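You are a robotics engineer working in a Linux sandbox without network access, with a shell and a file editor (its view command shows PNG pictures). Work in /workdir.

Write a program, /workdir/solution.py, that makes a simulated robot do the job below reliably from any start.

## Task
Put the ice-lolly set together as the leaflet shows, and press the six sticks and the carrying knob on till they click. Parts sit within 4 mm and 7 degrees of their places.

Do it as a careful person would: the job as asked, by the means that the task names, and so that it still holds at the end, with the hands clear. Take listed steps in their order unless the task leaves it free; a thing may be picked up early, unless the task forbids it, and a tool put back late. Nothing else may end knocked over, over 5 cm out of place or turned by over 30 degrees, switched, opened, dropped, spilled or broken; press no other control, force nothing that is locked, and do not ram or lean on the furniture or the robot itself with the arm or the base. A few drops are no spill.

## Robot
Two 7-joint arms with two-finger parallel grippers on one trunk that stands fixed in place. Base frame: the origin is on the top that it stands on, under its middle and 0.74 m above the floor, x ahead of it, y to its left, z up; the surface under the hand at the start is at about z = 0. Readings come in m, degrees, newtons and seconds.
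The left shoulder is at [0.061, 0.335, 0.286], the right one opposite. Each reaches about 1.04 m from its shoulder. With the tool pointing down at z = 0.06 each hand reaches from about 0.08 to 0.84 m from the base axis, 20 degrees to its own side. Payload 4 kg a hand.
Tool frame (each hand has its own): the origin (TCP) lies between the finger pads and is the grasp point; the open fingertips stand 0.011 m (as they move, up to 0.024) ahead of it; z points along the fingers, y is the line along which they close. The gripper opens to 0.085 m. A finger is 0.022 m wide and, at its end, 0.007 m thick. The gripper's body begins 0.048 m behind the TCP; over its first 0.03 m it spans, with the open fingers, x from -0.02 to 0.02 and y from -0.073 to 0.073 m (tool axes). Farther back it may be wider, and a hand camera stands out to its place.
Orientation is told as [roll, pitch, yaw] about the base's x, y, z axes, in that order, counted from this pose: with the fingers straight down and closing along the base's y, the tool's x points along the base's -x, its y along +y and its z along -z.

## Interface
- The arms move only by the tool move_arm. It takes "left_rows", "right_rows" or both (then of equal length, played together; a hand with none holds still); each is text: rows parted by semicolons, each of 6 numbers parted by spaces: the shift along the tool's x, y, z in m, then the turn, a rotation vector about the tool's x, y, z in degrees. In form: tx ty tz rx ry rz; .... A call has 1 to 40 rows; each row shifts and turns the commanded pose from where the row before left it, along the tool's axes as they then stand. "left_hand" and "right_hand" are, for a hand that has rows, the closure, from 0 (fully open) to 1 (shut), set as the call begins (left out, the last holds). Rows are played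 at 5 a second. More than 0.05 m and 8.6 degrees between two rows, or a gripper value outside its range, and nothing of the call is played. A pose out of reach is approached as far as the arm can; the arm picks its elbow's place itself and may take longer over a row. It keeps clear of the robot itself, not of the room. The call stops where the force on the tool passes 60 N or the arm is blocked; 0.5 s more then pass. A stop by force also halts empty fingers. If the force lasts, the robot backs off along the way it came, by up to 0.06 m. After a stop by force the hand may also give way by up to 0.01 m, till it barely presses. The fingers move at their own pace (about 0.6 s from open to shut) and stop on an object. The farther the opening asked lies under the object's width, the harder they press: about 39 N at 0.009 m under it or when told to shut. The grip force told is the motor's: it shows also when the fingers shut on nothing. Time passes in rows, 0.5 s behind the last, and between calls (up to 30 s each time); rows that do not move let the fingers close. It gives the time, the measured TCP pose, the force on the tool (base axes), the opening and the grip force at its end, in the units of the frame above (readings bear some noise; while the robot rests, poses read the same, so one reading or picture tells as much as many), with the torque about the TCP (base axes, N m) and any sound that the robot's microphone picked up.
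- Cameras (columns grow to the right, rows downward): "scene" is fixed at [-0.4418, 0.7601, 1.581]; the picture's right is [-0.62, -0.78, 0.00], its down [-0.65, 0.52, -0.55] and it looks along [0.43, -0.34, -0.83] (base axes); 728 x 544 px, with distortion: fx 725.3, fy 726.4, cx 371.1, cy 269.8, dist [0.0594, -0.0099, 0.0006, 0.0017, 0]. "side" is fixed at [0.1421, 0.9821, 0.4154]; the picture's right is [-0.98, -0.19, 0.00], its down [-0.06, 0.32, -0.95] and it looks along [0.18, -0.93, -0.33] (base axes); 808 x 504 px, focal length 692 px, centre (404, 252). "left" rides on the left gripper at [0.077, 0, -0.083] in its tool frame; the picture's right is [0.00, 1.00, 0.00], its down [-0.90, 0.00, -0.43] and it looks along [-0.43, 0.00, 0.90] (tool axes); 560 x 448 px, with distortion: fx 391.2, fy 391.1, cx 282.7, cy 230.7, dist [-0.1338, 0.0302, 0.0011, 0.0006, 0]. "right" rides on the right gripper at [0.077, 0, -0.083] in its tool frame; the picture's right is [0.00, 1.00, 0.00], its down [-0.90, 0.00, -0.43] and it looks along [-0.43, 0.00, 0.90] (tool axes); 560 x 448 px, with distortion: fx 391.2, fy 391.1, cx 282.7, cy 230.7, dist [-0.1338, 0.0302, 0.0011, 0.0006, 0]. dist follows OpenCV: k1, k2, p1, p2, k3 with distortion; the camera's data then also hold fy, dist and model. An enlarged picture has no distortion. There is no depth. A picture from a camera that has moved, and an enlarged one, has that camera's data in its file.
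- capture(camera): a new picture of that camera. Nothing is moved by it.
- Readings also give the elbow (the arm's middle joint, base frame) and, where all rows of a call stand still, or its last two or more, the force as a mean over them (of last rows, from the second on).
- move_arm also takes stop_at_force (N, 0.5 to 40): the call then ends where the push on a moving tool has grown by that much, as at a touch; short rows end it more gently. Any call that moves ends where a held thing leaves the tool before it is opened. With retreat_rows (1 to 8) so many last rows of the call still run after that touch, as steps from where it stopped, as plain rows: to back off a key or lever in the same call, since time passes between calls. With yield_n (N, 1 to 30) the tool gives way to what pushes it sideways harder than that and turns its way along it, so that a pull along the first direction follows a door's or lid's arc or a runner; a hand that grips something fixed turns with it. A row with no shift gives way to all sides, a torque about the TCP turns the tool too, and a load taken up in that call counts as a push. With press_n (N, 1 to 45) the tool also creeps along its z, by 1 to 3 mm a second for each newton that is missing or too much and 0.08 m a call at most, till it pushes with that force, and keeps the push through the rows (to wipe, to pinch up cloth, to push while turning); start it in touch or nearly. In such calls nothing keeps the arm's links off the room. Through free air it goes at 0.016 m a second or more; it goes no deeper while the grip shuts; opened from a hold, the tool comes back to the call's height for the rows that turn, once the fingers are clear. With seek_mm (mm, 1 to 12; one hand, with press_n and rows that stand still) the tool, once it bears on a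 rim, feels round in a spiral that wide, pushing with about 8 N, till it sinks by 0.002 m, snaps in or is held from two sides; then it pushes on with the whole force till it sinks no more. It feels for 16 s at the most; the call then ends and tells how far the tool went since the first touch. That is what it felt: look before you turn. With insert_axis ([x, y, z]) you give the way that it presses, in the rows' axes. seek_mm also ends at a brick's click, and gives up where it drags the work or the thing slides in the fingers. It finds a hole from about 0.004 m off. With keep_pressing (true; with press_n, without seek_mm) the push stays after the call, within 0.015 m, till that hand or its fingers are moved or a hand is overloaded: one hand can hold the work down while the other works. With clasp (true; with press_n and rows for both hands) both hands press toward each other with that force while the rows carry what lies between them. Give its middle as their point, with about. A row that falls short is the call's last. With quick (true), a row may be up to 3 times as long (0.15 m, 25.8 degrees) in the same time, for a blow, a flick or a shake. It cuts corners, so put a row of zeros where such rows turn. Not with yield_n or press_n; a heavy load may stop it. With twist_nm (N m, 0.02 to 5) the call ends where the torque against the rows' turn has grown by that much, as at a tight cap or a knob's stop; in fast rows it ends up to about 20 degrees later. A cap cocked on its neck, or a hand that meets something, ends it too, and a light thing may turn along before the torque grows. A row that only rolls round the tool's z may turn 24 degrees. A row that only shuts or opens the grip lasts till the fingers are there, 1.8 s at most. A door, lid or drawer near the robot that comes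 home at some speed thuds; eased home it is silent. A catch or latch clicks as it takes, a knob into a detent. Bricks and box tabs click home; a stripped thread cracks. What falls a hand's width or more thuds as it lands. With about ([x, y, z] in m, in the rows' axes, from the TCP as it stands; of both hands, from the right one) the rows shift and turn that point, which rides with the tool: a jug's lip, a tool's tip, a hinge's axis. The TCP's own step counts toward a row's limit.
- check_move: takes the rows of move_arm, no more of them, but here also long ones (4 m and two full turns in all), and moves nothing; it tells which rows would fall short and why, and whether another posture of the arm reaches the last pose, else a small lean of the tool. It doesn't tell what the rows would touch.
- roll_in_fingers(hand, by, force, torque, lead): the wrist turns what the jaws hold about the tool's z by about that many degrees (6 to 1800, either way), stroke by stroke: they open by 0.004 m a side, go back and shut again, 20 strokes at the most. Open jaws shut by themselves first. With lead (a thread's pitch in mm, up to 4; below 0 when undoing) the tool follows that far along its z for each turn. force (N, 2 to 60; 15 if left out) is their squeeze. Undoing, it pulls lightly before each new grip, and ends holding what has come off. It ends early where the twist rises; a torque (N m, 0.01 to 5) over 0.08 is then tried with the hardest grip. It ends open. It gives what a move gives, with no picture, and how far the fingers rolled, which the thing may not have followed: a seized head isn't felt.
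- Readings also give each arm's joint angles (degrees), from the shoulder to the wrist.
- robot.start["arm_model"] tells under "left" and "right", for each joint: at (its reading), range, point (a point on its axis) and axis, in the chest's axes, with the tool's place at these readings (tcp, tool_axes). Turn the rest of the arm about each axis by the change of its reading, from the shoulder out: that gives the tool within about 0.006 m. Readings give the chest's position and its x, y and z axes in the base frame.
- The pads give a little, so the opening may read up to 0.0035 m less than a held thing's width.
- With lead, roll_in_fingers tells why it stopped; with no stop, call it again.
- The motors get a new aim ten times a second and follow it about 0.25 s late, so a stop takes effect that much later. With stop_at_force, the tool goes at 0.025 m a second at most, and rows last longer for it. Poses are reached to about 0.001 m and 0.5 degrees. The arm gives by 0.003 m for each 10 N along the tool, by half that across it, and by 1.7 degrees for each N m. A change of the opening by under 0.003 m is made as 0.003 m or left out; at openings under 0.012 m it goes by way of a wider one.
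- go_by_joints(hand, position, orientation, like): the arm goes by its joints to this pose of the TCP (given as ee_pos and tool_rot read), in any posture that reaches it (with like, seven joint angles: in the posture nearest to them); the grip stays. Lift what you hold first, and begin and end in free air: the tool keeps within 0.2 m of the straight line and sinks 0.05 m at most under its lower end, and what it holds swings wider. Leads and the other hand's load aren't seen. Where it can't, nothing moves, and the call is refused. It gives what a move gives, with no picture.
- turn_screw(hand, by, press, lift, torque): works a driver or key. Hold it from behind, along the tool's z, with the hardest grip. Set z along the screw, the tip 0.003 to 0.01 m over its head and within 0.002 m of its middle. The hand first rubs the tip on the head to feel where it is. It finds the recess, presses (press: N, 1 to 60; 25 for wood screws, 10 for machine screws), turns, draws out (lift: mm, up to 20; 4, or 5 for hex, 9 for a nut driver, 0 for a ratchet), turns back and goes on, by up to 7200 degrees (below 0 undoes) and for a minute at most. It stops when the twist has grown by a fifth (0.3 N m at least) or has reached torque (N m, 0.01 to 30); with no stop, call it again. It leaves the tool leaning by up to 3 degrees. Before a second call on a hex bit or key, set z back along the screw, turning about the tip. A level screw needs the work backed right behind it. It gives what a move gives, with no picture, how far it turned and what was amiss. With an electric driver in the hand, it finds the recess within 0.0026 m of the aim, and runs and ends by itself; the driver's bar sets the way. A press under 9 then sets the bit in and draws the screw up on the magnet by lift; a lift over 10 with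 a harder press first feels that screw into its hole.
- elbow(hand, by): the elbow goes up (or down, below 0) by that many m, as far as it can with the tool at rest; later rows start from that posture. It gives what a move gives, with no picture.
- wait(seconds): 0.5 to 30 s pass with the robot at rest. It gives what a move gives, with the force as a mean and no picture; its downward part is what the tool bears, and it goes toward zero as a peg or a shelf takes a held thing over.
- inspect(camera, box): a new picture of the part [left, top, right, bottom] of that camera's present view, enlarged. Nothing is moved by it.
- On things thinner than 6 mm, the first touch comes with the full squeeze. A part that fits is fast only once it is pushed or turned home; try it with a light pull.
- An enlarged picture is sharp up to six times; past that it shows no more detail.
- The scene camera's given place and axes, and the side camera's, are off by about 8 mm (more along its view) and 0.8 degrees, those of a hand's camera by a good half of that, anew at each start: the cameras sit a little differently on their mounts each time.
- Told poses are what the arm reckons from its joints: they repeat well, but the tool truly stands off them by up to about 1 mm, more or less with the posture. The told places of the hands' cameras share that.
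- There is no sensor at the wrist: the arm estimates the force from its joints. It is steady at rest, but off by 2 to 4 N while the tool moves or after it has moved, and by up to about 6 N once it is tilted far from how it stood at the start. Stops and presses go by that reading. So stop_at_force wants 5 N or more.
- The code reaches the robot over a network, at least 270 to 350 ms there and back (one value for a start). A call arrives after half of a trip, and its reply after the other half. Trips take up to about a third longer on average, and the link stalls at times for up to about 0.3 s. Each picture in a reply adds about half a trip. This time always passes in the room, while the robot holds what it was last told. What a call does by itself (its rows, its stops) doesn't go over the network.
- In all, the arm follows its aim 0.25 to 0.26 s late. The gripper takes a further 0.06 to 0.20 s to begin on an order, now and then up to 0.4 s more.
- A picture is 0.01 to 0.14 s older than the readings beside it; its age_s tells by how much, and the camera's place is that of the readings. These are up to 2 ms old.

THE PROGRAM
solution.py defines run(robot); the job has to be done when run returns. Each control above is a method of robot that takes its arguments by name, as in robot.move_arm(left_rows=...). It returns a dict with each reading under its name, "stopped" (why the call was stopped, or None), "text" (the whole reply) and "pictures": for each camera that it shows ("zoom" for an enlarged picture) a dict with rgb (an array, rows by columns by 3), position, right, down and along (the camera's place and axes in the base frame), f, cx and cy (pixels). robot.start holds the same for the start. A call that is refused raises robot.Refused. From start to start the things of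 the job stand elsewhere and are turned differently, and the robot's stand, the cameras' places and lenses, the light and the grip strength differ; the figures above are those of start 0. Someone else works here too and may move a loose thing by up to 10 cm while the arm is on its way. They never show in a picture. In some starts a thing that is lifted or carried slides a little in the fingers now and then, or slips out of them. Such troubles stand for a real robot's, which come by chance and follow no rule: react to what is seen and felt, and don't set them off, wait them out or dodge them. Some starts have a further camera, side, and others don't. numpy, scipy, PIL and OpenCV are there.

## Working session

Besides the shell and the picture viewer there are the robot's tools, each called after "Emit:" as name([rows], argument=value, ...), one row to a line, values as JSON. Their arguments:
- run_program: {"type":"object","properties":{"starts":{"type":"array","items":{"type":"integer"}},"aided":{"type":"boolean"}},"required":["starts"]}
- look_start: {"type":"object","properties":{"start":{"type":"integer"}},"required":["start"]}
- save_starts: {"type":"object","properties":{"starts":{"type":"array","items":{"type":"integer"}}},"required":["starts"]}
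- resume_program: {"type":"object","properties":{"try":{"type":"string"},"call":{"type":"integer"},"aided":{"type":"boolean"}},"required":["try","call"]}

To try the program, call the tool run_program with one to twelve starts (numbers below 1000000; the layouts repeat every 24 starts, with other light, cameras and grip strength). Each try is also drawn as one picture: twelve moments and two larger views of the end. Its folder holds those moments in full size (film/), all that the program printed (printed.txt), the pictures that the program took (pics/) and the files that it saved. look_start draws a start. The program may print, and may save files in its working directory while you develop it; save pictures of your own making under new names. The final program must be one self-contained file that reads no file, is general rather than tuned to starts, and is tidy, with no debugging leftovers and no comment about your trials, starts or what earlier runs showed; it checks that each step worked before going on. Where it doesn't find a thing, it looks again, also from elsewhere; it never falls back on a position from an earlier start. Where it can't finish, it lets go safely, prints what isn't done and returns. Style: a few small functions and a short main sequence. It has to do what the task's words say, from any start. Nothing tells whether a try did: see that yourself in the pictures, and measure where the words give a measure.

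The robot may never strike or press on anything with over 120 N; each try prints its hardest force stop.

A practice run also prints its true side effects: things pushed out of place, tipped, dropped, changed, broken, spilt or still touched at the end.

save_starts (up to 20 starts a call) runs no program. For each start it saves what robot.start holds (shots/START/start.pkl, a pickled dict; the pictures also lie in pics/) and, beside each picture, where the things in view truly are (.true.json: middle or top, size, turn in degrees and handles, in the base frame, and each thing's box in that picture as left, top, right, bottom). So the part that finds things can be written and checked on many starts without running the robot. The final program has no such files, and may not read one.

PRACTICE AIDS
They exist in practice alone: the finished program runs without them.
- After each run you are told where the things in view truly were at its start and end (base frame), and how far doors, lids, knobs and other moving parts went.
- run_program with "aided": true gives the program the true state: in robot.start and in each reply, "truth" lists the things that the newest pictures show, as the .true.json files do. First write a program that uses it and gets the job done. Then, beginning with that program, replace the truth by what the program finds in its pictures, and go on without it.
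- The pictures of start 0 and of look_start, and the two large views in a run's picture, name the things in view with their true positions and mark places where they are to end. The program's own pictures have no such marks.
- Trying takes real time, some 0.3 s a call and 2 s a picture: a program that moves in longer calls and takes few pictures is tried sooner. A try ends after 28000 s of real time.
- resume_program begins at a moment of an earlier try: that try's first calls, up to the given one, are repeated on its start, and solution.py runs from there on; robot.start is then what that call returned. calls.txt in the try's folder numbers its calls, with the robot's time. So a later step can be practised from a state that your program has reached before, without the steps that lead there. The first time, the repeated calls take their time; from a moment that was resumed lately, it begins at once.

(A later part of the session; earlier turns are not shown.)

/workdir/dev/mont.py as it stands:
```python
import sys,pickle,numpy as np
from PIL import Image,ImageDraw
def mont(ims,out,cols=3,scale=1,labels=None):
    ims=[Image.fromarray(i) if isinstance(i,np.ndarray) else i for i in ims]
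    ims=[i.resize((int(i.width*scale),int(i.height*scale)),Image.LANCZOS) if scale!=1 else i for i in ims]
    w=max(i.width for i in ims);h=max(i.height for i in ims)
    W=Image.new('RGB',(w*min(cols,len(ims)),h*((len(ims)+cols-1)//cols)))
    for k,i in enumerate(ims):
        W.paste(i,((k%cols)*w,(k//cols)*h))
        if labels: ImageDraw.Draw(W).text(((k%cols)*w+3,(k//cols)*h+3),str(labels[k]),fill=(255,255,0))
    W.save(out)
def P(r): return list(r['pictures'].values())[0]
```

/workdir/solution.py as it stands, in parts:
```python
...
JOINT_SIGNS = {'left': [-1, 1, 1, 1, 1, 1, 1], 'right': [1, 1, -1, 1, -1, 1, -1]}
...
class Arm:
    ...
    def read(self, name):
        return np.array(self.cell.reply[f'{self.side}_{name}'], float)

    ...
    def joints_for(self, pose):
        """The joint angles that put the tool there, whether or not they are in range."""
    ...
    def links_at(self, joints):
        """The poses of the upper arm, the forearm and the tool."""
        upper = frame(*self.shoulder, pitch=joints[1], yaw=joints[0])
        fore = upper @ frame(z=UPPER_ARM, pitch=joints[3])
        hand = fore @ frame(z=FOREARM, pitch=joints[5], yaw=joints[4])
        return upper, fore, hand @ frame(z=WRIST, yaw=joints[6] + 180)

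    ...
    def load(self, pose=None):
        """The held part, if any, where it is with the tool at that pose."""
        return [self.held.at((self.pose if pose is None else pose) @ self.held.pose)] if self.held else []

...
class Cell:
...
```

Emit:
run_program(starts=[0,1,2,3,4,5,6,7,8,9,10,11])

```text
start 0: the program ran to its end; ended at 69 s after 36 calls; force stops 0; side effects: none; picture: runs/008_start0/film.png
truly, at the start (base frame, m): lolly stand middle [0.335, 0.07, 0.049], turned -90.0 degrees; lolly rack middle [0.227, 0.37, 0.037], turned -104.0 degrees; pink lolly mould middle [0.446, 0.134, 0.043], turned 64.0 degrees; pink lolly mould middle [0.217, 0.154, 0.043], turned -117.0 degrees; pink lolly mould middle [0.576, 0.358, 0.043], turned 156.0 degrees; yellow lolly mould middle [0.368, 0.337, 0.051], turned -95.0 degrees; yellow lolly mould middle [0.428, 0.467, 0.043], turned -130.0 degrees; yellow lolly mould middle [0.45, 0.018, 0.043], turned 105.0 degrees; white lolly stick middle [0.375, -0.2, 0.055], turned -90.0 degrees; white lolly stick middle [0.164, 0.036, 0.015], turned -143.0 degrees; white lolly stick middle [0.232, -0.094, 0.015], turned 82.0 degrees; green lolly stick middle [0.513, -0.326, 0.015], turned -14.0 degrees; green lolly stick middle [0.533, -0.213, 0.015], turned 15.0 degrees; green lolly stick middle [0.206, -0.196, 0.015], turned 90.0 degrees; carrying knob middle [0.311, -0.125, 0.061], turned -90.0 degrees; stick block middle [0.378, -0.2, 0.031], turned -90.0 degrees
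truly, at the end (base frame, m): lolly stand middle [0.335, 0.07, 0.049], turned -90.0 degrees; lolly rack middle [0.227, 0.37, 0.037], turned -104.0 degrees; pink lolly mould middle [0.446, 0.134, 0.043], turned 64.0 degrees; pink lolly mould middle [0.217, 0.154, 0.043], turned -117.0 degrees; pink lolly mould middle [0.576, 0.358, 0.043], turned 156.0 degrees; yellow lolly mould middle [0.368, 0.337, 0.051], turned -95.0 degrees; yellow lolly mould middle [0.428, 0.467, 0.043], turned -130.0 degrees; yellow lolly mould middle [0.45, 0.018, 0.043], turned 105.0 degrees; white lolly stick middle [0.375, -0.2, 0.055], turned -90.0 degrees; white lolly stick middle [0.164, 0.036, 0.015], turned -143.0 degrees; white lolly stick middle [0.232, -0.094, 0.015], turned 82.0 degrees; green lolly stick middle [0.513, -0.326, 0.015], turned -14.0 degrees; green lolly stick middle [0.533, -0.213, 0.015], turned 15.0 degrees; green lolly stick middle [0.206, -0.196, 0.015], turned 90.0 degrees; carrying knob middle [0.311, -0.125, 0.061], turned -90.0 degrees; mould block middle [0.399, 0.335, 0.018], turned -95.0 degrees
L None 9.1 [ -3.8  -1.1  12.5 114.9   0.5  66.3  16.1]
R None 16.0 [ -4.5  -1.2  12.  115.    0.3  66.1  16.3]
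left [ 1.84  0.58 51.5  18.64] 42.9 49
right [ 1.26  0.33 48.1  23.59] 69.2 81

start 1: the program ran to its end; ended at 72 s after 36 calls; force stops 0; side effects: none; picture: runs/008_start1/film.png
truly, at the start (base frame, m): lolly stand middle [0.285, 0.07, 0.049], turned -90.0 degrees; lolly rack middle [0.187, 0.378, 0.037], turned -88.0 degrees; pink lolly mould middle [0.126, 0.193, 0.043], turned 151.0 degrees; pink lolly mould middle [0.324, 0.265, 0.051], turned -90.0 degrees; pink lolly mould middle [0.142, 0.1, 0.043], turned -13.0 degrees; yellow lolly mould middle [0.514, 0.331, 0.043], turned -115.0 degrees; yellow lolly mould middle [0.406, 0.164, 0.043], turned 37.0 degrees; yellow lolly mould middle [0.374, 0.493, 0.043], turned 115.0 degrees; white lolly stick middle [0.325, -0.2, 0.055], turned -90.0 degrees; white lolly stick middle [0.145, -0.094, 0.015], turned -86.0 degrees; white lolly stick middle [0.425, -0.363, 0.015], turned -173.0 degrees; green lolly stick middle [0.176, -0.018, 0.015], turned -120.0 degrees; green lolly stick middle [0.126, -0.165, 0.015], turned -176.0 degrees; green lolly stick middle [0.205, -0.321, 0.015], turned 37.0 degrees; carrying knob middle [0.261, -0.125, 0.061], turned -90.0 degrees; leaflet middle [0.55, 0.07, 0.133], turned -90.0 degrees
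truly, at the end (base frame, m): lolly stand middle [0.285, 0.07, 0.049], turned -90.0 degrees; lolly rack middle [0.187, 0.378, 0.037], turned -88.0 degrees; pink lolly mould middle [0.126, 0.193, 0.043], turned 151.0 degrees; pink lolly mould middle [0.324, 0.265, 0.051], turned -90.0 degrees; pink lolly mould middle [0.142, 0.1, 0.043], turned -13.0 degrees; yellow lolly mould middle [0.514, 0.331, 0.043], turned -115.0 degrees; yellow lolly mould middle [0.406, 0.164, 0.043], turned 37.0 degrees; yellow lolly mould middle [0.374, 0.493, 0.043], turned 115.0 degrees; white lolly stick middle [0.325, -0.2, 0.055], turned -90.0 degrees; white lolly stick middle [0.145, -0.094, 0.015], turned -86.0 degrees; white lolly stick middle [0.425, -0.363, 0.015], turned -173.0 degrees; green lolly stick middle [0.176, -0.018, 0.015], turned -120.0 degrees; green lolly stick middle [0.126, -0.165, 0.015], turned -176.0 degrees; green lolly stick middle [0.205, -0.321, 0.015], turned 37.0 degrees; carrying knob middle [0.261, -0.125, 0.061], turned -90.0 degrees; mould block middle [0.355, 0.34, 0.018], turned -90.0 degrees
L None 8.0 [-2.500e+01 -7.000e-01 -8.400e+00  1.145e+02  1.000e-01  6.610e+01
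  1.640e+01]
R None 15.2 [-1.280e+01 -1.100e+00  3.900e+00  1.149e+02  1.000e-01  6.600e+01
  1.670e+01]
left [ 1.93  0.38 75.1  37.44] 43.1 53
right [ 1.41  0.41 58.3  30.49] 71.4 86

start 2: the program ran to its end; ended at 71 s after 36 calls; force stops 0; side effects: none; picture: runs/008_start2/film.png
truly, at the start (base frame, m): lolly stand middle [0.335, 0.07, 0.049], turned -90.0 degrees; lolly rack middle [0.226, 0.376, 0.037], turned -84.0 degrees; pink lolly mould middle [0.494, 0.357, 0.043], turned -31.0 degrees; pink lolly mould middle [0.374, 0.265, 0.051], turned -90.0 degrees; pink lolly mould middle [0.436, 0.34, 0.051], turned -90.0 degrees; yellow lolly mould middle [0.221, 0.148, 0.043], turned 148.0 degrees; yellow lolly mould middle [0.405, 0.523, 0.043], turned 5.0 degrees; yellow lolly mould middle [0.449, 0.169, 0.043], turned -102.0 degrees; white lolly stick middle [0.375, -0.2, 0.055], turned -90.0 degrees; white lolly stick middle [0.256, -0.223, 0.015], turned -106.0 degrees; white lolly stick middle [0.501, -0.356, 0.015], turned 30.0 degrees; green lolly stick middle [0.215, -0.045, 0.015], turned 179.0 degrees; green lolly stick middle [0.37, -0.392, 0.015], turned 94.0 degrees; green lolly stick middle [0.605, -0.243, 0.015], turned 56.0 degrees; carrying knob middle [0.311, -0.125, 0.061], turned -90.0 degrees; stick block middle [0.378, -0.2, 0.031], turned -90.0 degrees
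truly, at the end (base frame, m): lolly stand middle [0.335, 0.07, 0.049], turned -90.0 degrees; lolly rack middle [0.226, 0.376, 0.037], turned -84.0 degrees; pink lolly mould middle [0.494, 0.357, 0.043], turned -31.0 degrees; pink lolly mould middle [0.374, 0.265, 0.051], turned -90.0 degrees; pink lolly mould middle [0.436, 0.34, 0.051], turned -90.0 degrees; yellow lolly mould middle [0.221, 0.148, 0.043], turned 148.0 degrees; yellow lolly mould middle [0.405, 0.523, 0.043], turned 5.0 degrees; yellow lolly mould middle [0.449, 0.169, 0.043], turned -102.0 degrees; white lolly stick middle [0.375, -0.2, 0.055], turned -90.0 degrees; white lolly stick middle [0.256, -0.223, 0.015], turned -106.0 degrees; white lolly stick middle [0.501, -0.356, 0.015], turned 30.0 degrees; green lolly stick middle [0.215, -0.045, 0.015], turned 179.0 degrees; green lolly stick middle [0.37, -0.392, 0.015], turned 94.0 degrees; green lolly stick middle [0.605, -0.243, 0.015], turned 56.0 degrees; carrying knob middle [0.311, -0.125, 0.061], turned -90.0 degrees; mould block middle [0.405, 0.34, 0.018], turned -90.0 degrees
L None 7.2 [-2.760e+01 -6.000e-01 -1.080e+01  1.145e+02  1.000e-01  6.600e+01
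  1.670e+01]
R None 14.3 [-1.660e+01 -8.000e-01  0.000e+00  1.146e+02  1.000e-01  6.630e+01
  1.670e+01]
left [ 2.75  0.55 76.6  39.44] 42.4 46
right [ 1.9   0.52 57.9  29.89] 70.5 76

start 3: the program ran to its end; ended at 70 s after 36 calls; force stops 0; side effects: none; picture: runs/008_start3/film.png
truly, at the start (base frame, m): lolly stand middle [0.335, 0.07, 0.049], turned -90.0 degrees; lolly rack middle [0.22, 0.335, 0.037], turned -92.0 degrees; pink lolly mould middle [0.337, 0.514, 0.043], turned 115.0 degrees; pink lolly mould middle [0.516, 0.348, 0.043], turned -44.0 degrees; pink lolly mould middle [0.139, 0.112, 0.043], turned -21.0 degrees; yellow lolly mould middle [0.469, 0.163, 0.043], turned 9.0 degrees; yellow lolly mould middle [0.482, 0.44, 0.043], turned -1.0 degrees; yellow lolly mould middle [0.436, 0.265, 0.051], turned -90.0 degrees; white lolly stick middle [0.375, -0.2, 0.055], turned -90.0 degrees; white lolly stick middle [0.206, -0.133, 0.015], turned -116.0 degrees; green lolly stick middle [0.151, 0.019, 0.015], turned 179.0 degrees; green lolly stick middle [0.222, -0.253, 0.015], turned 61.0 degrees; green lolly stick middle [0.462, 0.002, 0.015], turned -110.0 degrees; carrying knob middle [0.311, -0.125, 0.061], turned -90.0 degrees; leaflet middle [0.608, 0.083, 0.133], turned -89.0 degrees; stick block middle [0.378, -0.2, 0.031], turned -90.0 degrees
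truly, at the end (base frame, m): lolly stand middle [0.335, 0.07, 0.049], turned -90.0 degrees; lolly rack middle [0.22, 0.335, 0.037], turned -92.0 degrees; pink lolly mould middle [0.337, 0.514, 0.043], turned 115.0 degrees; pink lolly mould middle [0.516, 0.348, 0.043], turned -44.0 degrees; pink lolly mould middle [0.139, 0.112, 0.043], turned -21.0 degrees; yellow lolly mould middle [0.469, 0.163, 0.043], turned 9.0 degrees; yellow lolly mould middle [0.482, 0.44, 0.043], turned -1.0 degrees; yellow lolly mould middle [0.436, 0.265, 0.051], turned -90.0 degrees; white lolly stick middle [0.375, -0.2, 0.055], turned -90.0 degrees; white lolly stick middle [0.206, -0.133, 0.015], turned -116.0 degrees; white lolly stick middle [0.388, -0.338, 0.015], turned 62.0 degrees; green lolly stick middle [0.151, 0.019, 0.015], turned 179.0 degrees; green lolly stick middle [0.222, -0.253, 0.015], turned 61.0 degrees; green lolly stick middle [0.462, 0.002, 0.015], turned -110.0 degrees; carrying knob middle [0.311, -0.125, 0.061], turned -90.0 degrees; mould block middle [0.405, 0.34, 0.018], turned -90.0 degrees
L None 7.8 [-2.10e+00 -1.20e+00  1.48e+01  1.15e+02  1.00e-01  6.63e+01  1.70e+01]
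R None 15.0 [ -8.3  -1.    8.4 114.8   0.2  66.2  16.4]
left [ 1.63  0.46 49.6  17.94] 42.4 49
right [ 1.76  0.37 50.6  25.09] 69.7 79

start 4: the program ran to its end; ended at 68 s after 36 calls; force stops 0; side effects: none; picture: runs/008_start4/film.png
truly, at the start (base frame, m): lolly stand middle [0.332, 0.036, 0.049], turned -87.0 degrees; lolly rack middle [0.228, 0.306, 0.037], turned -96.0 degrees; pink lolly mould middle [0.428, 0.448, 0.043], turned -128.0 degrees; pink lolly mould middle [0.364, 0.236, 0.051], turned -88.0 degrees; pink lolly mould middle [0.535, 0.311, 0.043], turned 44.0 degrees; yellow lolly mould middle [0.456, 0.082, 0.043], turned -90.0 degrees; yellow lolly mould middle [0.624, 0.341, 0.043], turned -74.0 degrees; yellow lolly mould middle [0.222, -0.017, 0.043], turned 74.0 degrees; white lolly stick middle [0.375, -0.25, 0.055], turned -90.0 degrees; white lolly stick middle [0.55, -0.252, 0.015], turned -175.0 degrees; white lolly stick middle [0.148, -0.131, 0.015], turned -47.0 degrees; green lolly stick middle [0.462, -0.04, 0.015], turned -36.0 degrees; green lolly stick middle [0.322, -0.354, 0.015], turned -140.0 degrees; green lolly stick middle [0.471, -0.411, 0.015], turned 67.0 degrees; carrying knob middle [0.311, -0.175, 0.061], turned -90.0 degrees; stick block middle [0.378, -0.25, 0.031], turned -90.0 degrees
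truly, at the end (base frame, m): lolly stand middle [0.332, 0.036, 0.049], turned -87.0 degrees; lolly rack middle [0.228, 0.306, 0.037], turned -96.0 degrees; pink lolly mould middle [0.428, 0.448, 0.043], turned -128.0 degrees; pink lolly mould middle [0.364, 0.236, 0.051], turned -88.0 degrees; pink lolly mould middle [0.535, 0.311, 0.043], turned 44.0 degrees; yellow lolly mould middle [0.456, 0.082, 0.043], turned -90.0 degrees; yellow lolly mould middle [0.624, 0.341, 0.043], turned -74.0 degrees; yellow lolly mould middle [0.222, -0.017, 0.043], turned 74.0 degrees; white lolly stick middle [0.375, -0.25, 0.055], turned -90.0 degrees; white lolly stick middle [0.55, -0.252, 0.015], turned -175.0 degrees; white lolly stick middle [0.148, -0.131, 0.015], turned -47.0 degrees; green lolly stick middle [0.462, -0.04, 0.015], turned -36.0 degrees; green lolly stick middle [0.322, -0.354, 0.015], turned -140.0 degrees; green lolly stick middle [0.471, -0.411, 0.015], turned 67.0 degrees; carrying knob middle [0.311, -0.175, 0.061], turned -90.0 degrees; mould block middle [0.393, 0.312, 0.018], turned -88.0 degrees
L None 7.5 [-1.820e+01 -8.000e-01 -1.200e+00  1.147e+02 -1.000e-01  6.610e+01
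  1.690e+01]
R None 14.6 [-2.740e+01 -6.000e-01 -1.060e+01  1.144e+02  1.000e-01  6.620e+01
  1.650e+01]
left [ 1.4   0.49 67.9  31.64] 41.1 47
right [ 1.82  0.57 65.9  34.99] 67.9 78

start 5: the program ran to its end; ended at 69 s after 36 calls; force stops 0; side effects: none; picture: runs/008_start5/film.png
truly, at the start (base frame, m): lolly stand middle [0.335, 0.07, 0.049], turned -90.0 degrees; lolly rack middle [0.23, 0.341, 0.037], turned -103.0 degrees; pink lolly mould middle [0.625, 0.394, 0.043], turned -143.0 degrees; pink lolly mould middle [0.366, 0.26, 0.051], turned -99.0 degrees; pink lolly mould middle [0.522, 0.322, 0.043], turned 80.0 degrees; yellow lolly mould middle [0.457, 0.145, 0.043], turned 102.0 degrees; yellow lolly mould middle [0.331, 0.545, 0.043], turned 47.0 degrees; yellow lolly mould middle [0.473, 0.539, 0.043], turned -36.0 degrees; white lolly stick middle [0.375, -0.2, 0.055], turned -90.0 degrees; white lolly stick middle [0.338, -0.386, 0.015], turned -112.0 degrees; white lolly stick middle [0.551, -0.272, 0.015], turned -40.0 degrees; green lolly stick middle [0.141, 0.01, 0.015], turned 45.0 degrees; green lolly stick middle [0.267, -0.218, 0.015], turned 10.0 degrees; green lolly stick middle [0.455, 0.052, 0.015], turned 165.0 degrees; carrying knob middle [0.311, -0.125, 0.061], turned -90.0 degrees; stick block middle [0.378, -0.2, 0.031], turned -90.0 degrees
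truly, at the end (base frame, m): lolly stand middle [0.335, 0.07, 0.049], turned -90.0 degrees; lolly rack middle [0.23, 0.341, 0.037], turned -103.0 degrees; pink lolly mould middle [0.625, 0.394, 0.043], turned -143.0 degrees; pink lolly mould middle [0.366, 0.26, 0.051], turned -99.0 degrees; pink lolly mould middle [0.522, 0.322, 0.043], turned 80.0 degrees; yellow lolly mould middle [0.457, 0.145, 0.043], turned 102.0 degrees; yellow lolly mould middle [0.331, 0.545, 0.043], turned 47.0 degrees; yellow lolly mould middle [0.473, 0.539, 0.043], turned -36.0 degrees; white lolly stick middle [0.375, -0.2, 0.055], turned -90.0 degrees; white lolly stick middle [0.338, -0.386, 0.015], turned -112.0 degrees; white lolly stick middle [0.551, -0.272, 0.015], turned -40.0 degrees; green lolly stick middle [0.141, 0.01, 0.015], turned 45.0 degrees; green lolly stick middle [0.267, -0.218, 0.015], turned 10.0 degrees; green lolly stick middle [0.455, 0.052, 0.015], turned 165.0 degrees; carrying knob middle [0.311, -0.125, 0.061], turned -90.0 degrees; mould block middle [0.409, 0.329, 0.018], turned -99.0 degrees
L None 6.4 [-27.4  -0.6 -10.4 114.4  -0.2  66.1  17.4]
R None 13.7 [-9.000e+00 -1.000e+00  7.900e+00  1.147e+02 -1.000e-01  6.630e+01
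  1.690e+01]
left [ 2.15  0.49 76.9  39.34] 41.3 50
right [ 2.76  0.51 51.1  24.59] 68.7 82

start 6: the program ran to its end; ended at 69 s after 36 calls; force stops 0; side effects: none; picture: runs/008_start6/film.png
truly, at the start (base frame, m): lolly stand middle [0.335, 0.07, 0.049], turned -90.0 degrees; lolly rack middle [0.216, 0.363, 0.037], turned -101.0 degrees; pink lolly mould middle [0.386, 0.502, 0.043], turned 76.0 degrees; pink lolly mould middle [0.608, 0.347, 0.043], turned -82.0 degrees; pink lolly mould middle [0.44, 0.145, 0.043], turned -106.0 degrees; yellow lolly mould middle [0.308, 0.275, 0.012], turned 139.0 degrees; yellow lolly mould middle [0.549, 0.479, 0.043], turned 5.0 degrees; yellow lolly mould middle [0.497, 0.373, 0.043], turned -176.0 degrees; white lolly stick middle [0.348, -0.206, 0.055], turned -92.0 degrees; white lolly stick middle [0.428, -0.351, 0.015], turned -121.0 degrees; white lolly stick middle [0.433, -0.051, 0.012], turned -99.0 degrees; green lolly stick middle [0.2, 0.173, 0.015], turned 111.0 degrees; green lolly stick middle [0.503, -0.164, 0.015], turned -147.0 degrees; green lolly stick middle [0.604, -0.256, 0.015], turned 173.0 degrees; carrying knob middle [0.286, -0.129, 0.061], turned -92.0 degrees; stick block middle [0.351, -0.206, 0.031], turned -92.0 degrees
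truly, at the end (base frame, m): lolly stand middle [0.335, 0.07, 0.049], turned -90.0 degrees; lolly rack middle [0.216, 0.363, 0.037], turned -101.0 degrees; pink lolly mould middle [0.386, 0.502, 0.043], turned 76.0 degrees; pink lolly mould middle [0.608, 0.347, 0.043], turned -82.0 degrees; pink lolly mould middle [0.44, 0.145, 0.043], turned -106.0 degrees; yellow lolly mould middle [0.308, 0.275, 0.012], turned 139.0 degrees; yellow lolly mould middle [0.549, 0.479, 0.043], turned 5.0 degrees; yellow lolly mould middle [0.497, 0.373, 0.043], turned -176.0 degrees; white lolly stick middle [0.348, -0.206, 0.055], turned -92.0 degrees; white lolly stick middle [0.428, -0.351, 0.015], turned -121.0 degrees; white lolly stick middle [0.433, -0.051, 0.012], turned -99.0 degrees; green lolly stick middle [0.2, 0.173, 0.015], turned 111.0 degrees; green lolly stick middle [0.503, -0.164, 0.015], turned -147.0 degrees; green lolly stick middle [0.604, -0.256, 0.015], turned 173.0 degrees; carrying knob middle [0.286, -0.129, 0.061], turned -92.0 degrees; mould block middle [0.405, 0.34, 0.018], turned -90.0 degrees
L None 8.2 [-34.3  -0.5 -17.2 114.3  -0.3  66.1  17.2]
R None 15.1 [-8.300e+00 -1.100e+00  8.700e+00  1.149e+02 -1.000e-01  6.620e+01
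  1.690e+01]
left [ 1.61  0.45 87.4  43.54] 42.0 50
right [ 1.85  0.47 49.9  24.69] 69.0 86

start 7: the program ran to its end; ended at 69 s after 36 calls; force stops 0; side effects: none; picture: runs/008_start7/film.png
truly, at the start (base frame, m): lolly stand middle [0.351, 0.072, 0.049], turned -87.0 degrees; lolly rack middle [0.24, 0.349, 0.037], turned -108.0 degrees; pink lolly mould middle [0.378, 0.413, 0.051], turned -90.0 degrees; pink lolly mould middle [0.548, 0.486, 0.043], turned -159.0 degrees; pink lolly mould middle [0.44, 0.339, 0.051], turned -90.0 degrees; yellow lolly mould middle [0.586, 0.35, 0.043], turned -101.0 degrees; yellow lolly mould middle [0.466, 0.506, 0.043], turned -51.0 degrees; yellow lolly mould middle [0.139, 0.122, 0.043], turned -161.0 degrees; white lolly stick middle [0.375, -0.2, 0.055], turned -90.0 degrees; white lolly stick middle [0.288, -0.338, 0.015], turned 53.0 degrees; white lolly stick middle [0.206, -0.181, 0.015], turned 65.0 degrees; green lolly stick middle [0.126, 0.016, 0.015], turned -85.0 degrees; green lolly stick middle [0.45, -0.394, 0.015], turned 69.0 degrees; green lolly stick middle [0.579, -0.208, 0.015], turned -173.0 degrees; carrying knob middle [0.311, -0.125, 0.061], turned -90.0 degrees; mould block middle [0.409, 0.338, 0.018], turned -90.0 degrees
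truly, at the end (base frame, m): lolly stand middle [0.351, 0.072, 0.049], turned -87.0 degrees; lolly rack middle [0.24, 0.349, 0.037], turned -108.0 degrees; pink lolly mould middle [0.378, 0.413, 0.051], turned -90.0 degrees; pink lolly mould middle [0.548, 0.486, 0.043], turned -159.0 degrees; pink lolly mould middle [0.44, 0.339, 0.051], turned -90.0 degrees; yellow lolly mould middle [0.586, 0.35, 0.043], turned -101.0 degrees; yellow lolly mould middle [0.466, 0.506, 0.043], turned -51.0 degrees; yellow lolly mould middle [0.139, 0.122, 0.043], turned -161.0 degrees; white lolly stick middle [0.375, -0.2, 0.055], turned -90.0 degrees; white lolly stick middle [0.288, -0.338, 0.015], turned 53.0 degrees; white lolly stick middle [0.206, -0.181, 0.015], turned 65.0 degrees; green lolly stick middle [0.126, 0.016, 0.015], turned -85.0 degrees; green lolly stick middle [0.45, -0.394, 0.015], turned 69.0 degrees; green lolly stick middle [0.579, -0.208, 0.015], turned -173.0 degrees; carrying knob middle [0.311, -0.125, 0.061], turned -90.0 degrees; mould block middle [0.409, 0.338, 0.018], turned -90.0 degrees
L None 9.4 [ -1.4  -1.2  14.9 115.1   0.6  66.2  15.8]
R None 16.5 [-11.8  -0.9   4.7 114.7   0.3  66.3  16.5]
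left [ 1.49  0.46 49.2  18.74] 42.6 52
right [ 1.26  0.41 58.5  30.39] 68.9 85

start 8: the program ran to its end; ended at 69 s after 36 calls; force stops 0; side effects: none; picture: runs/008_start8/film.png
truly, at the start (base frame, m): lolly stand middle [0.335, 0.07, 0.049], turned -90.0 degrees; lolly rack middle [0.239, 0.375, 0.037], turned -92.0 degrees; pink lolly mould middle [0.381, 0.416, 0.051], turned -87.0 degrees; pink lolly mould middle [0.388, 0.266, 0.051], turned -87.0 degrees; pink lolly mould middle [0.184, 0.133, 0.043], turned 84.0 degrees; yellow lolly mould middle [0.454, 0.151, 0.043], turned -64.0 degrees; yellow lolly mould middle [0.404, 0.554, 0.043], turned -41.0 degrees; yellow lolly mould middle [0.546, 0.417, 0.043], turned -111.0 degrees; white lolly stick middle [0.375, -0.2, 0.055], turned -90.0 degrees; white lolly stick middle [0.167, -0.002, 0.015], turned -65.0 degrees; white lolly stick middle [0.15, -0.117, 0.015], turned 20.0 degrees; green lolly stick middle [0.185, -0.263, 0.015], turned -58.0 degrees; green lolly stick middle [0.581, -0.22, 0.015], turned 146.0 degrees; green lolly stick middle [0.568, -0.328, 0.015], turned -72.0 degrees; carrying knob middle [0.311, -0.125, 0.061], turned -90.0 degrees; mould block middle [0.415, 0.343, 0.018], turned -87.0 degrees
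truly, at the end (base frame, m): lolly stand middle [0.335, 0.07, 0.049], turned -90.0 degrees; lolly rack middle [0.239, 0.375, 0.037], turned -92.0 degrees; pink lolly mould middle [0.381, 0.416, 0.051], turned -87.0 degrees; pink lolly mould middle [0.388, 0.266, 0.051], turned -87.0 degrees; pink lolly mould middle [0.184, 0.133, 0.043], turned 84.0 degrees; yellow lolly mould middle [0.454, 0.151, 0.043], turned -64.0 degrees; yellow lolly mould middle [0.404, 0.554, 0.043], turned -41.0 degrees; yellow lolly mould middle [0.546, 0.417, 0.043], turned -111.0 degrees; white lolly stick middle [0.375, -0.2, 0.055], turned -90.0 degrees; white lolly stick middle [0.167, -0.002, 0.015], turned -65.0 degrees; white lolly stick middle [0.15, -0.117, 0.015], turned 20.0 degrees; green lolly stick middle [0.185, -0.263, 0.015], turned -58.0 degrees; green lolly stick middle [0.581, -0.22, 0.015], turned 146.0 degrees; green lolly stick middle [0.568, -0.328, 0.015], turned -72.0 degrees; carrying knob middle [0.311, -0.125, 0.061], turned -90.0 degrees; mould block middle [0.415, 0.343, 0.018], turned -87.0 degrees
L None 9.3 [ -0.4  -1.3  16.2 115.    0.4  66.2  16.3]
R None 16.2 [ -7.9  -1.    8.9 114.8   0.   66.2  17. ]
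left [ 1.86  0.46 48.4  17.34] 42.7 52
right [ 1.97  0.47 49.8  24.89] 69.1 86

start 9: the program ran to its end; ended at 69 s after 36 calls; force stops 0; side effects: none; picture: runs/008_start9/film.png
truly, at the start (base frame, m): lolly stand middle [0.357, 0.023, 0.049], turned -104.0 degrees; lolly rack middle [0.23, 0.325, 0.037], turned -85.0 degrees; pink lolly mould middle [0.374, 0.365, 0.051], turned -90.0 degrees; pink lolly mould middle [0.532, 0.332, 0.043], turned -143.0 degrees; pink lolly mould middle [0.436, 0.29, 0.051], turned -90.0 degrees; yellow lolly mould middle [0.466, 0.42, 0.043], turned -148.0 degrees; yellow lolly mould middle [0.345, 0.484, 0.043], turned 89.0 degrees; yellow lolly mould middle [0.436, 0.215, 0.051], turned -90.0 degrees; white lolly stick middle [0.375, -0.25, 0.055], turned -90.0 degrees; white lolly stick middle [0.437, -0.175, 0.055], turned -90.0 degrees; white lolly stick middle [0.467, -0.431, 0.015], turned 83.0 degrees; green lolly stick middle [0.238, -0.318, 0.014], turned -120.0 degrees; green lolly stick middle [0.195, -0.237, 0.015], turned -139.0 degrees; green lolly stick middle [0.272, -0.312, 0.015], turned -51.0 degrees; carrying knob middle [0.311, -0.175, 0.061], turned -90.0 degrees; leaflet middle [0.592, 0.028, 0.133], turned -86.0 degrees
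truly, at the end (base frame, m): lolly stand middle [0.357, 0.023, 0.049], turned -104.0 degrees; lolly rack middle [0.23, 0.325, 0.037], turned -85.0 degrees; pink lolly mould middle [0.374, 0.365, 0.051], turned -90.0 degrees; pink lolly mould middle [0.532, 0.332, 0.043], turned -143.0 degrees; pink lolly mould middle [0.436, 0.29, 0.051], turned -90.0 degrees; yellow lolly mould middle [0.466, 0.42, 0.043], turned -148.0 degrees; yellow lolly mould middle [0.345, 0.484, 0.043], turned 89.0 degrees; yellow lolly mould middle [0.436, 0.215, 0.051], turned -90.0 degrees; white lolly stick middle [0.375, -0.25, 0.055], turned -90.0 degrees; white lolly stick middle [0.437, -0.175, 0.055], turned -90.0 degrees; white lolly stick middle [0.467, -0.431, 0.015], turned 83.0 degrees; green lolly stick middle [0.238, -0.318, 0.014], turned -120.0 degrees; green lolly stick middle [0.195, -0.237, 0.015], turned -139.0 degrees; green lolly stick middle [0.272, -0.312, 0.015], turned -51.0 degrees; carrying knob middle [0.311, -0.175, 0.061], turned -90.0 degrees; mould block middle [0.405, 0.29, 0.018], turned -90.0 degrees
L None 7.0 [ -9.2  -1.    7.4 114.8   0.2  66.2  16.3]
R None 14.2 [ -8.6  -1.    7.8 114.8   0.3  66.2  16.3]
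left [ 1.72  0.55 57.3  23.54] 41.5 51
right [ 1.85  0.53 51.9  25.69] 69.1 84

start 10: the program ran to its end; ended at 68 s after 36 calls; force stops 0; side effects: none; picture: runs/008_start10/film.png
truly, at the start (base frame, m): lolly stand middle [0.343, 0.036, 0.049], turned -87.0 degrees; lolly rack middle [0.221, 0.327, 0.037], turned -106.0 degrees; pink lolly mould middle [0.606, 0.313, 0.043], turned 67.0 degrees; pink lolly mould middle [0.374, 0.215, 0.051], turned -90.0 degrees; pink lolly mould middle [0.39, 0.472, 0.043], turned 149.0 degrees; yellow lolly mould middle [0.506, 0.256, 0.043], turned 133.0 degrees; yellow lolly mould middle [0.45, 0.079, 0.043], turned -74.0 degrees; yellow lolly mould middle [0.206, 0.092, 0.043], turned 102.0 degrees; white lolly stick middle [0.362, -0.24, 0.055], turned -89.0 degrees; white lolly stick middle [0.177, -0.21, 0.015], turned 10.0 degrees; white lolly stick middle [0.42, -0.397, 0.015], turned 67.0 degrees; green lolly stick middle [0.39, -0.458, 0.015], turned -80.0 degrees; green lolly stick middle [0.168, -0.059, 0.015], turned 107.0 degrees; green lolly stick middle [0.505, -0.324, 0.015], turned -117.0 degrees; carrying knob middle [0.297, -0.166, 0.061], turned -89.0 degrees; mould block middle [0.405, 0.29, 0.018], turned -90.0 degrees
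truly, at the end (base frame, m): lolly stand middle [0.343, 0.036, 0.049], turned -87.0 degrees; lolly rack middle [0.221, 0.327, 0.037], turned -106.0 degrees; pink lolly mould middle [0.606, 0.313, 0.043], turned 67.0 degrees; pink lolly mould middle [0.374, 0.215, 0.051], turned -90.0 degrees; pink lolly mould middle [0.39, 0.472, 0.043], turned 149.0 degrees; yellow lolly mould middle [0.506, 0.256, 0.043], turned 133.0 degrees; yellow lolly mould middle [0.45, 0.079, 0.043], turned -74.0 degrees; yellow lolly mould middle [0.206, 0.092, 0.043], turned 102.0 degrees; white lolly stick middle [0.362, -0.24, 0.055], turned -89.0 degrees; white lolly stick middle [0.177, -0.21, 0.015], turned 10.0 degrees; white lolly stick middle [0.42, -0.397, 0.015], turned 67.0 degrees; green lolly stick middle [0.39, -0.458, 0.015], turned -80.0 degrees; green lolly stick middle [0.168, -0.059, 0.015], turned 107.0 degrees; green lolly stick middle [0.505, -0.324, 0.015], turned -117.0 degrees; carrying knob middle [0.297, -0.166, 0.061], turned -89.0 degrees; mould block middle [0.405, 0.29, 0.018], turned -90.0 degrees
L None 7.5 [-14.6  -1.    2.  114.8   0.2  66.1  16.4]
R None 14.8 [-2.990e+01 -4.000e-01 -1.310e+01  1.142e+02  1.000e-01  6.620e+01
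  1.690e+01]
left [ 2.49  0.68 64.3  26.84] 41.1 47
right [ 2.86  0.46 67.5  36.09] 67.5 76

start 11: the program ran to its end; ended at 71 s after 36 calls; force stops 0; side effects: none; picture: runs/008_start11/film.png
truly, at the start (base frame, m): lolly stand middle [0.285, 0.07, 0.049], turned -90.0 degrees; lolly rack middle [0.184, 0.365, 0.037], turned -89.0 degrees; pink lolly mould middle [0.404, 0.146, 0.043], turned 44.0 degrees; pink lolly mould middle [0.176, 0.141, 0.043], turned -102.0 degrees; pink lolly mould middle [0.453, 0.33, 0.043], turned 134.0 degrees; yellow lolly mould middle [0.523, 0.382, 0.043], turned -7.0 degrees; yellow lolly mould middle [0.293, 0.602, 0.021], turned -68.0 degrees; yellow lolly mould middle [0.281, 0.493, 0.012], turned 172.0 degrees; white lolly stick middle [0.313, -0.195, 0.055], turned -90.0 degrees; white lolly stick middle [0.189, -0.29, 0.015], turned -159.0 degrees; white lolly stick middle [0.414, -0.361, 0.015], turned -92.0 degrees; green lolly stick middle [0.146, 0.013, 0.015], turned 30.0 degrees; green lolly stick middle [0.446, -0.238, 0.015], turned -3.0 degrees; green lolly stick middle [0.421, 0.009, 0.015], turned 145.0 degrees; carrying knob middle [0.249, -0.12, 0.061], turned -90.0 degrees; stick block middle [0.316, -0.195, 0.031], turned -90.0 degrees
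truly, at the end (base frame, m): lolly stand middle [0.285, 0.07, 0.049], turned -90.0 degrees; lolly rack middle [0.184, 0.365, 0.037], turned -89.0 degrees; pink lolly mould middle [0.404, 0.146, 0.043], turned 44.0 degrees; pink lolly mould middle [0.176, 0.141, 0.043], turned -102.0 degrees; pink lolly mould middle [0.453, 0.33, 0.043], turned 134.0 degrees; yellow lolly mould middle [0.523, 0.382, 0.043], turned -7.0 degrees; yellow lolly mould middle [0.293, 0.602, 0.021], turned -68.0 degrees; yellow lolly mould middle [0.281, 0.493, 0.012], turned 172.0 degrees; white lolly stick middle [0.313, -0.195, 0.055], turned -90.0 degrees; white lolly stick middle [0.189, -0.29, 0.015], turned -159.0 degrees; white lolly stick middle [0.414, -0.361, 0.015], turned -92.0 degrees; green lolly stick middle [0.146, 0.013, 0.015], turned 30.0 degrees; green lolly stick middle [0.446, -0.238, 0.015], turned -3.0 degrees; green lolly stick middle [0.421, 0.009, 0.015], turned 145.0 degrees; carrying knob middle [0.249, -0.12, 0.061], turned -90.0 degrees; mould block middle [0.34, 0.328, 0.018], turned -90.0 degrees
L None 9.1 [ -6.6  -1.1  10.2 114.9   0.   66.1  16.7]
R None 16.2 [-14.7  -0.9   2.2 114.7   0.   66.2  17.2]
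left [ 1.58  0.57 55.2  21.44] 43.1 54
right [ 3.45  0.56 58.   29.39] 70.3 90
```

```bash
cd /workdir; ls runs/008_start6 runs/008_start6/pics | head -40; python3 - <<'E'
exec(open('/workdir/solution.py').read())
L=pickle.load(open('runs/008_start6/log.pkl','rb'))
class R_: start=L[0]['reply']
c=Cell(R_)
for e in L:
    c.reply=e['reply']; a=c.arms[e['side']=='right']; q=a.joints_for(a.pose)
    print(e['side'],a.read('joint angles').round(),(q*JOINT_SIGNS[a.side]).round(),(a.read('elbow')*1000-a.links_at(q)[1][:3,3]).round())
import sys; sys.path.insert(0,'dev')
from mont import *
mont([e['pic']['rgb'] for e in L],'v/a.png',4,scale=.7)
E
```

```text
runs/008_start6:
calls.txt
film
film.png
log.pkl
pics
printed.txt
solution.py

runs/008_start6/pics:
000_left.json
000_left.png
000_right.json
000_right.png
000_scene.json
000_scene.png
000_side.json
000_side.png
006_left.json
006_left.png
008_left.json
008_left.png
011_left.json
011_left.png
013_left.json
013_left.png
016_left.json
016_left.png
018_left.json
018_left.png
021_left.json
021_left.png
023_left.json
023_left.png
027_right.json
027_right.png
029_right.json
029_right.png
032_right.json
032_right.png
left [-32.   6. -17. 110.  -5.  46.  18.] [-16.   5.   0. 110.  -8.  46.  21.] [-4. 16.  0.]
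left [-37.   0. -11. 114.   0.  65.  16.] [-26.   0.   0. 115.   0.  65.  16.] [-3.  6.  0.]
left [ -1.   1. -42. 114.   1.  65. -11.] [ 41.  -0.   0. 115.   0.  65. -11.] [5. 6. 1.]
left [ -7.  10. -36. 106.  17.  48. -27.] [ 24.   8.   0. 107.   7.  46. -18.] [20. 38. -3.]
left [ 28.   9. -41. 116.  31.  54. -86.] [ 64.   6.   0. 117.  24.  51. -78.] [40. 17. -2.]
left [  22.   17.  -31.  104.   15.   63. -114.] [  46.   14.    0.  105.    5.   62. -104.] [42. 36. -4.]
left [ 15.  39. -53.  81.  30.  80. -24.] [45. 29.  0. 82.  0. 74.  1.] [109.  83. -38.]
left [-10.  34. -81. 107.  32.  62.  19.] [ 44.  12.   0. 108. -10.  55.  62.] [163. 109. -59.]
right [  1.   3.   1. 112.   0.  44.  -0.] [  0.   3.  -0. 112.   1.  44.  -1.] [ 1. -5.  0.]
right [ -2.  -4.   3. 118.   0.  65.   5.] [ -5.  -4.  -0. 118.  -0.  65.   5.] [-1. -6.  0.]
right [ 32.  11. -24. 103.   5.  67. -28.] [ 53.  10.  -0. 104.   0.  67. -23.] [ 28. -19.  -1.]
right [ 25.  14. -14. 100.  16.  50. -37.] [ 36.  13.  -0. 100.  11.  49. -32.] [ 15. -20.  -1.]
right [ 59.  19. -15. 101.  29.  59. -88.] [ 71.  18.  -0. 101.  23.  57. -83.] [ 31. -10.  -1.]
right [  51.   24.   -6.   91.    7.   67. -114.] [  55.   24.   -0.   91.    5.   67. -112.] [ 14. -10.  -0.]
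right [ 38.  43. -29.  63.  18.  84. -19.] [52. 40. -0. 64. -0. 82. -6.] [ 61. -41. -13.]
right [ 20.  29. -50.  94.  19.  59.  27.] [53. 21. -0. 95. -9. 57. 51.] [101. -59. -23.]
```

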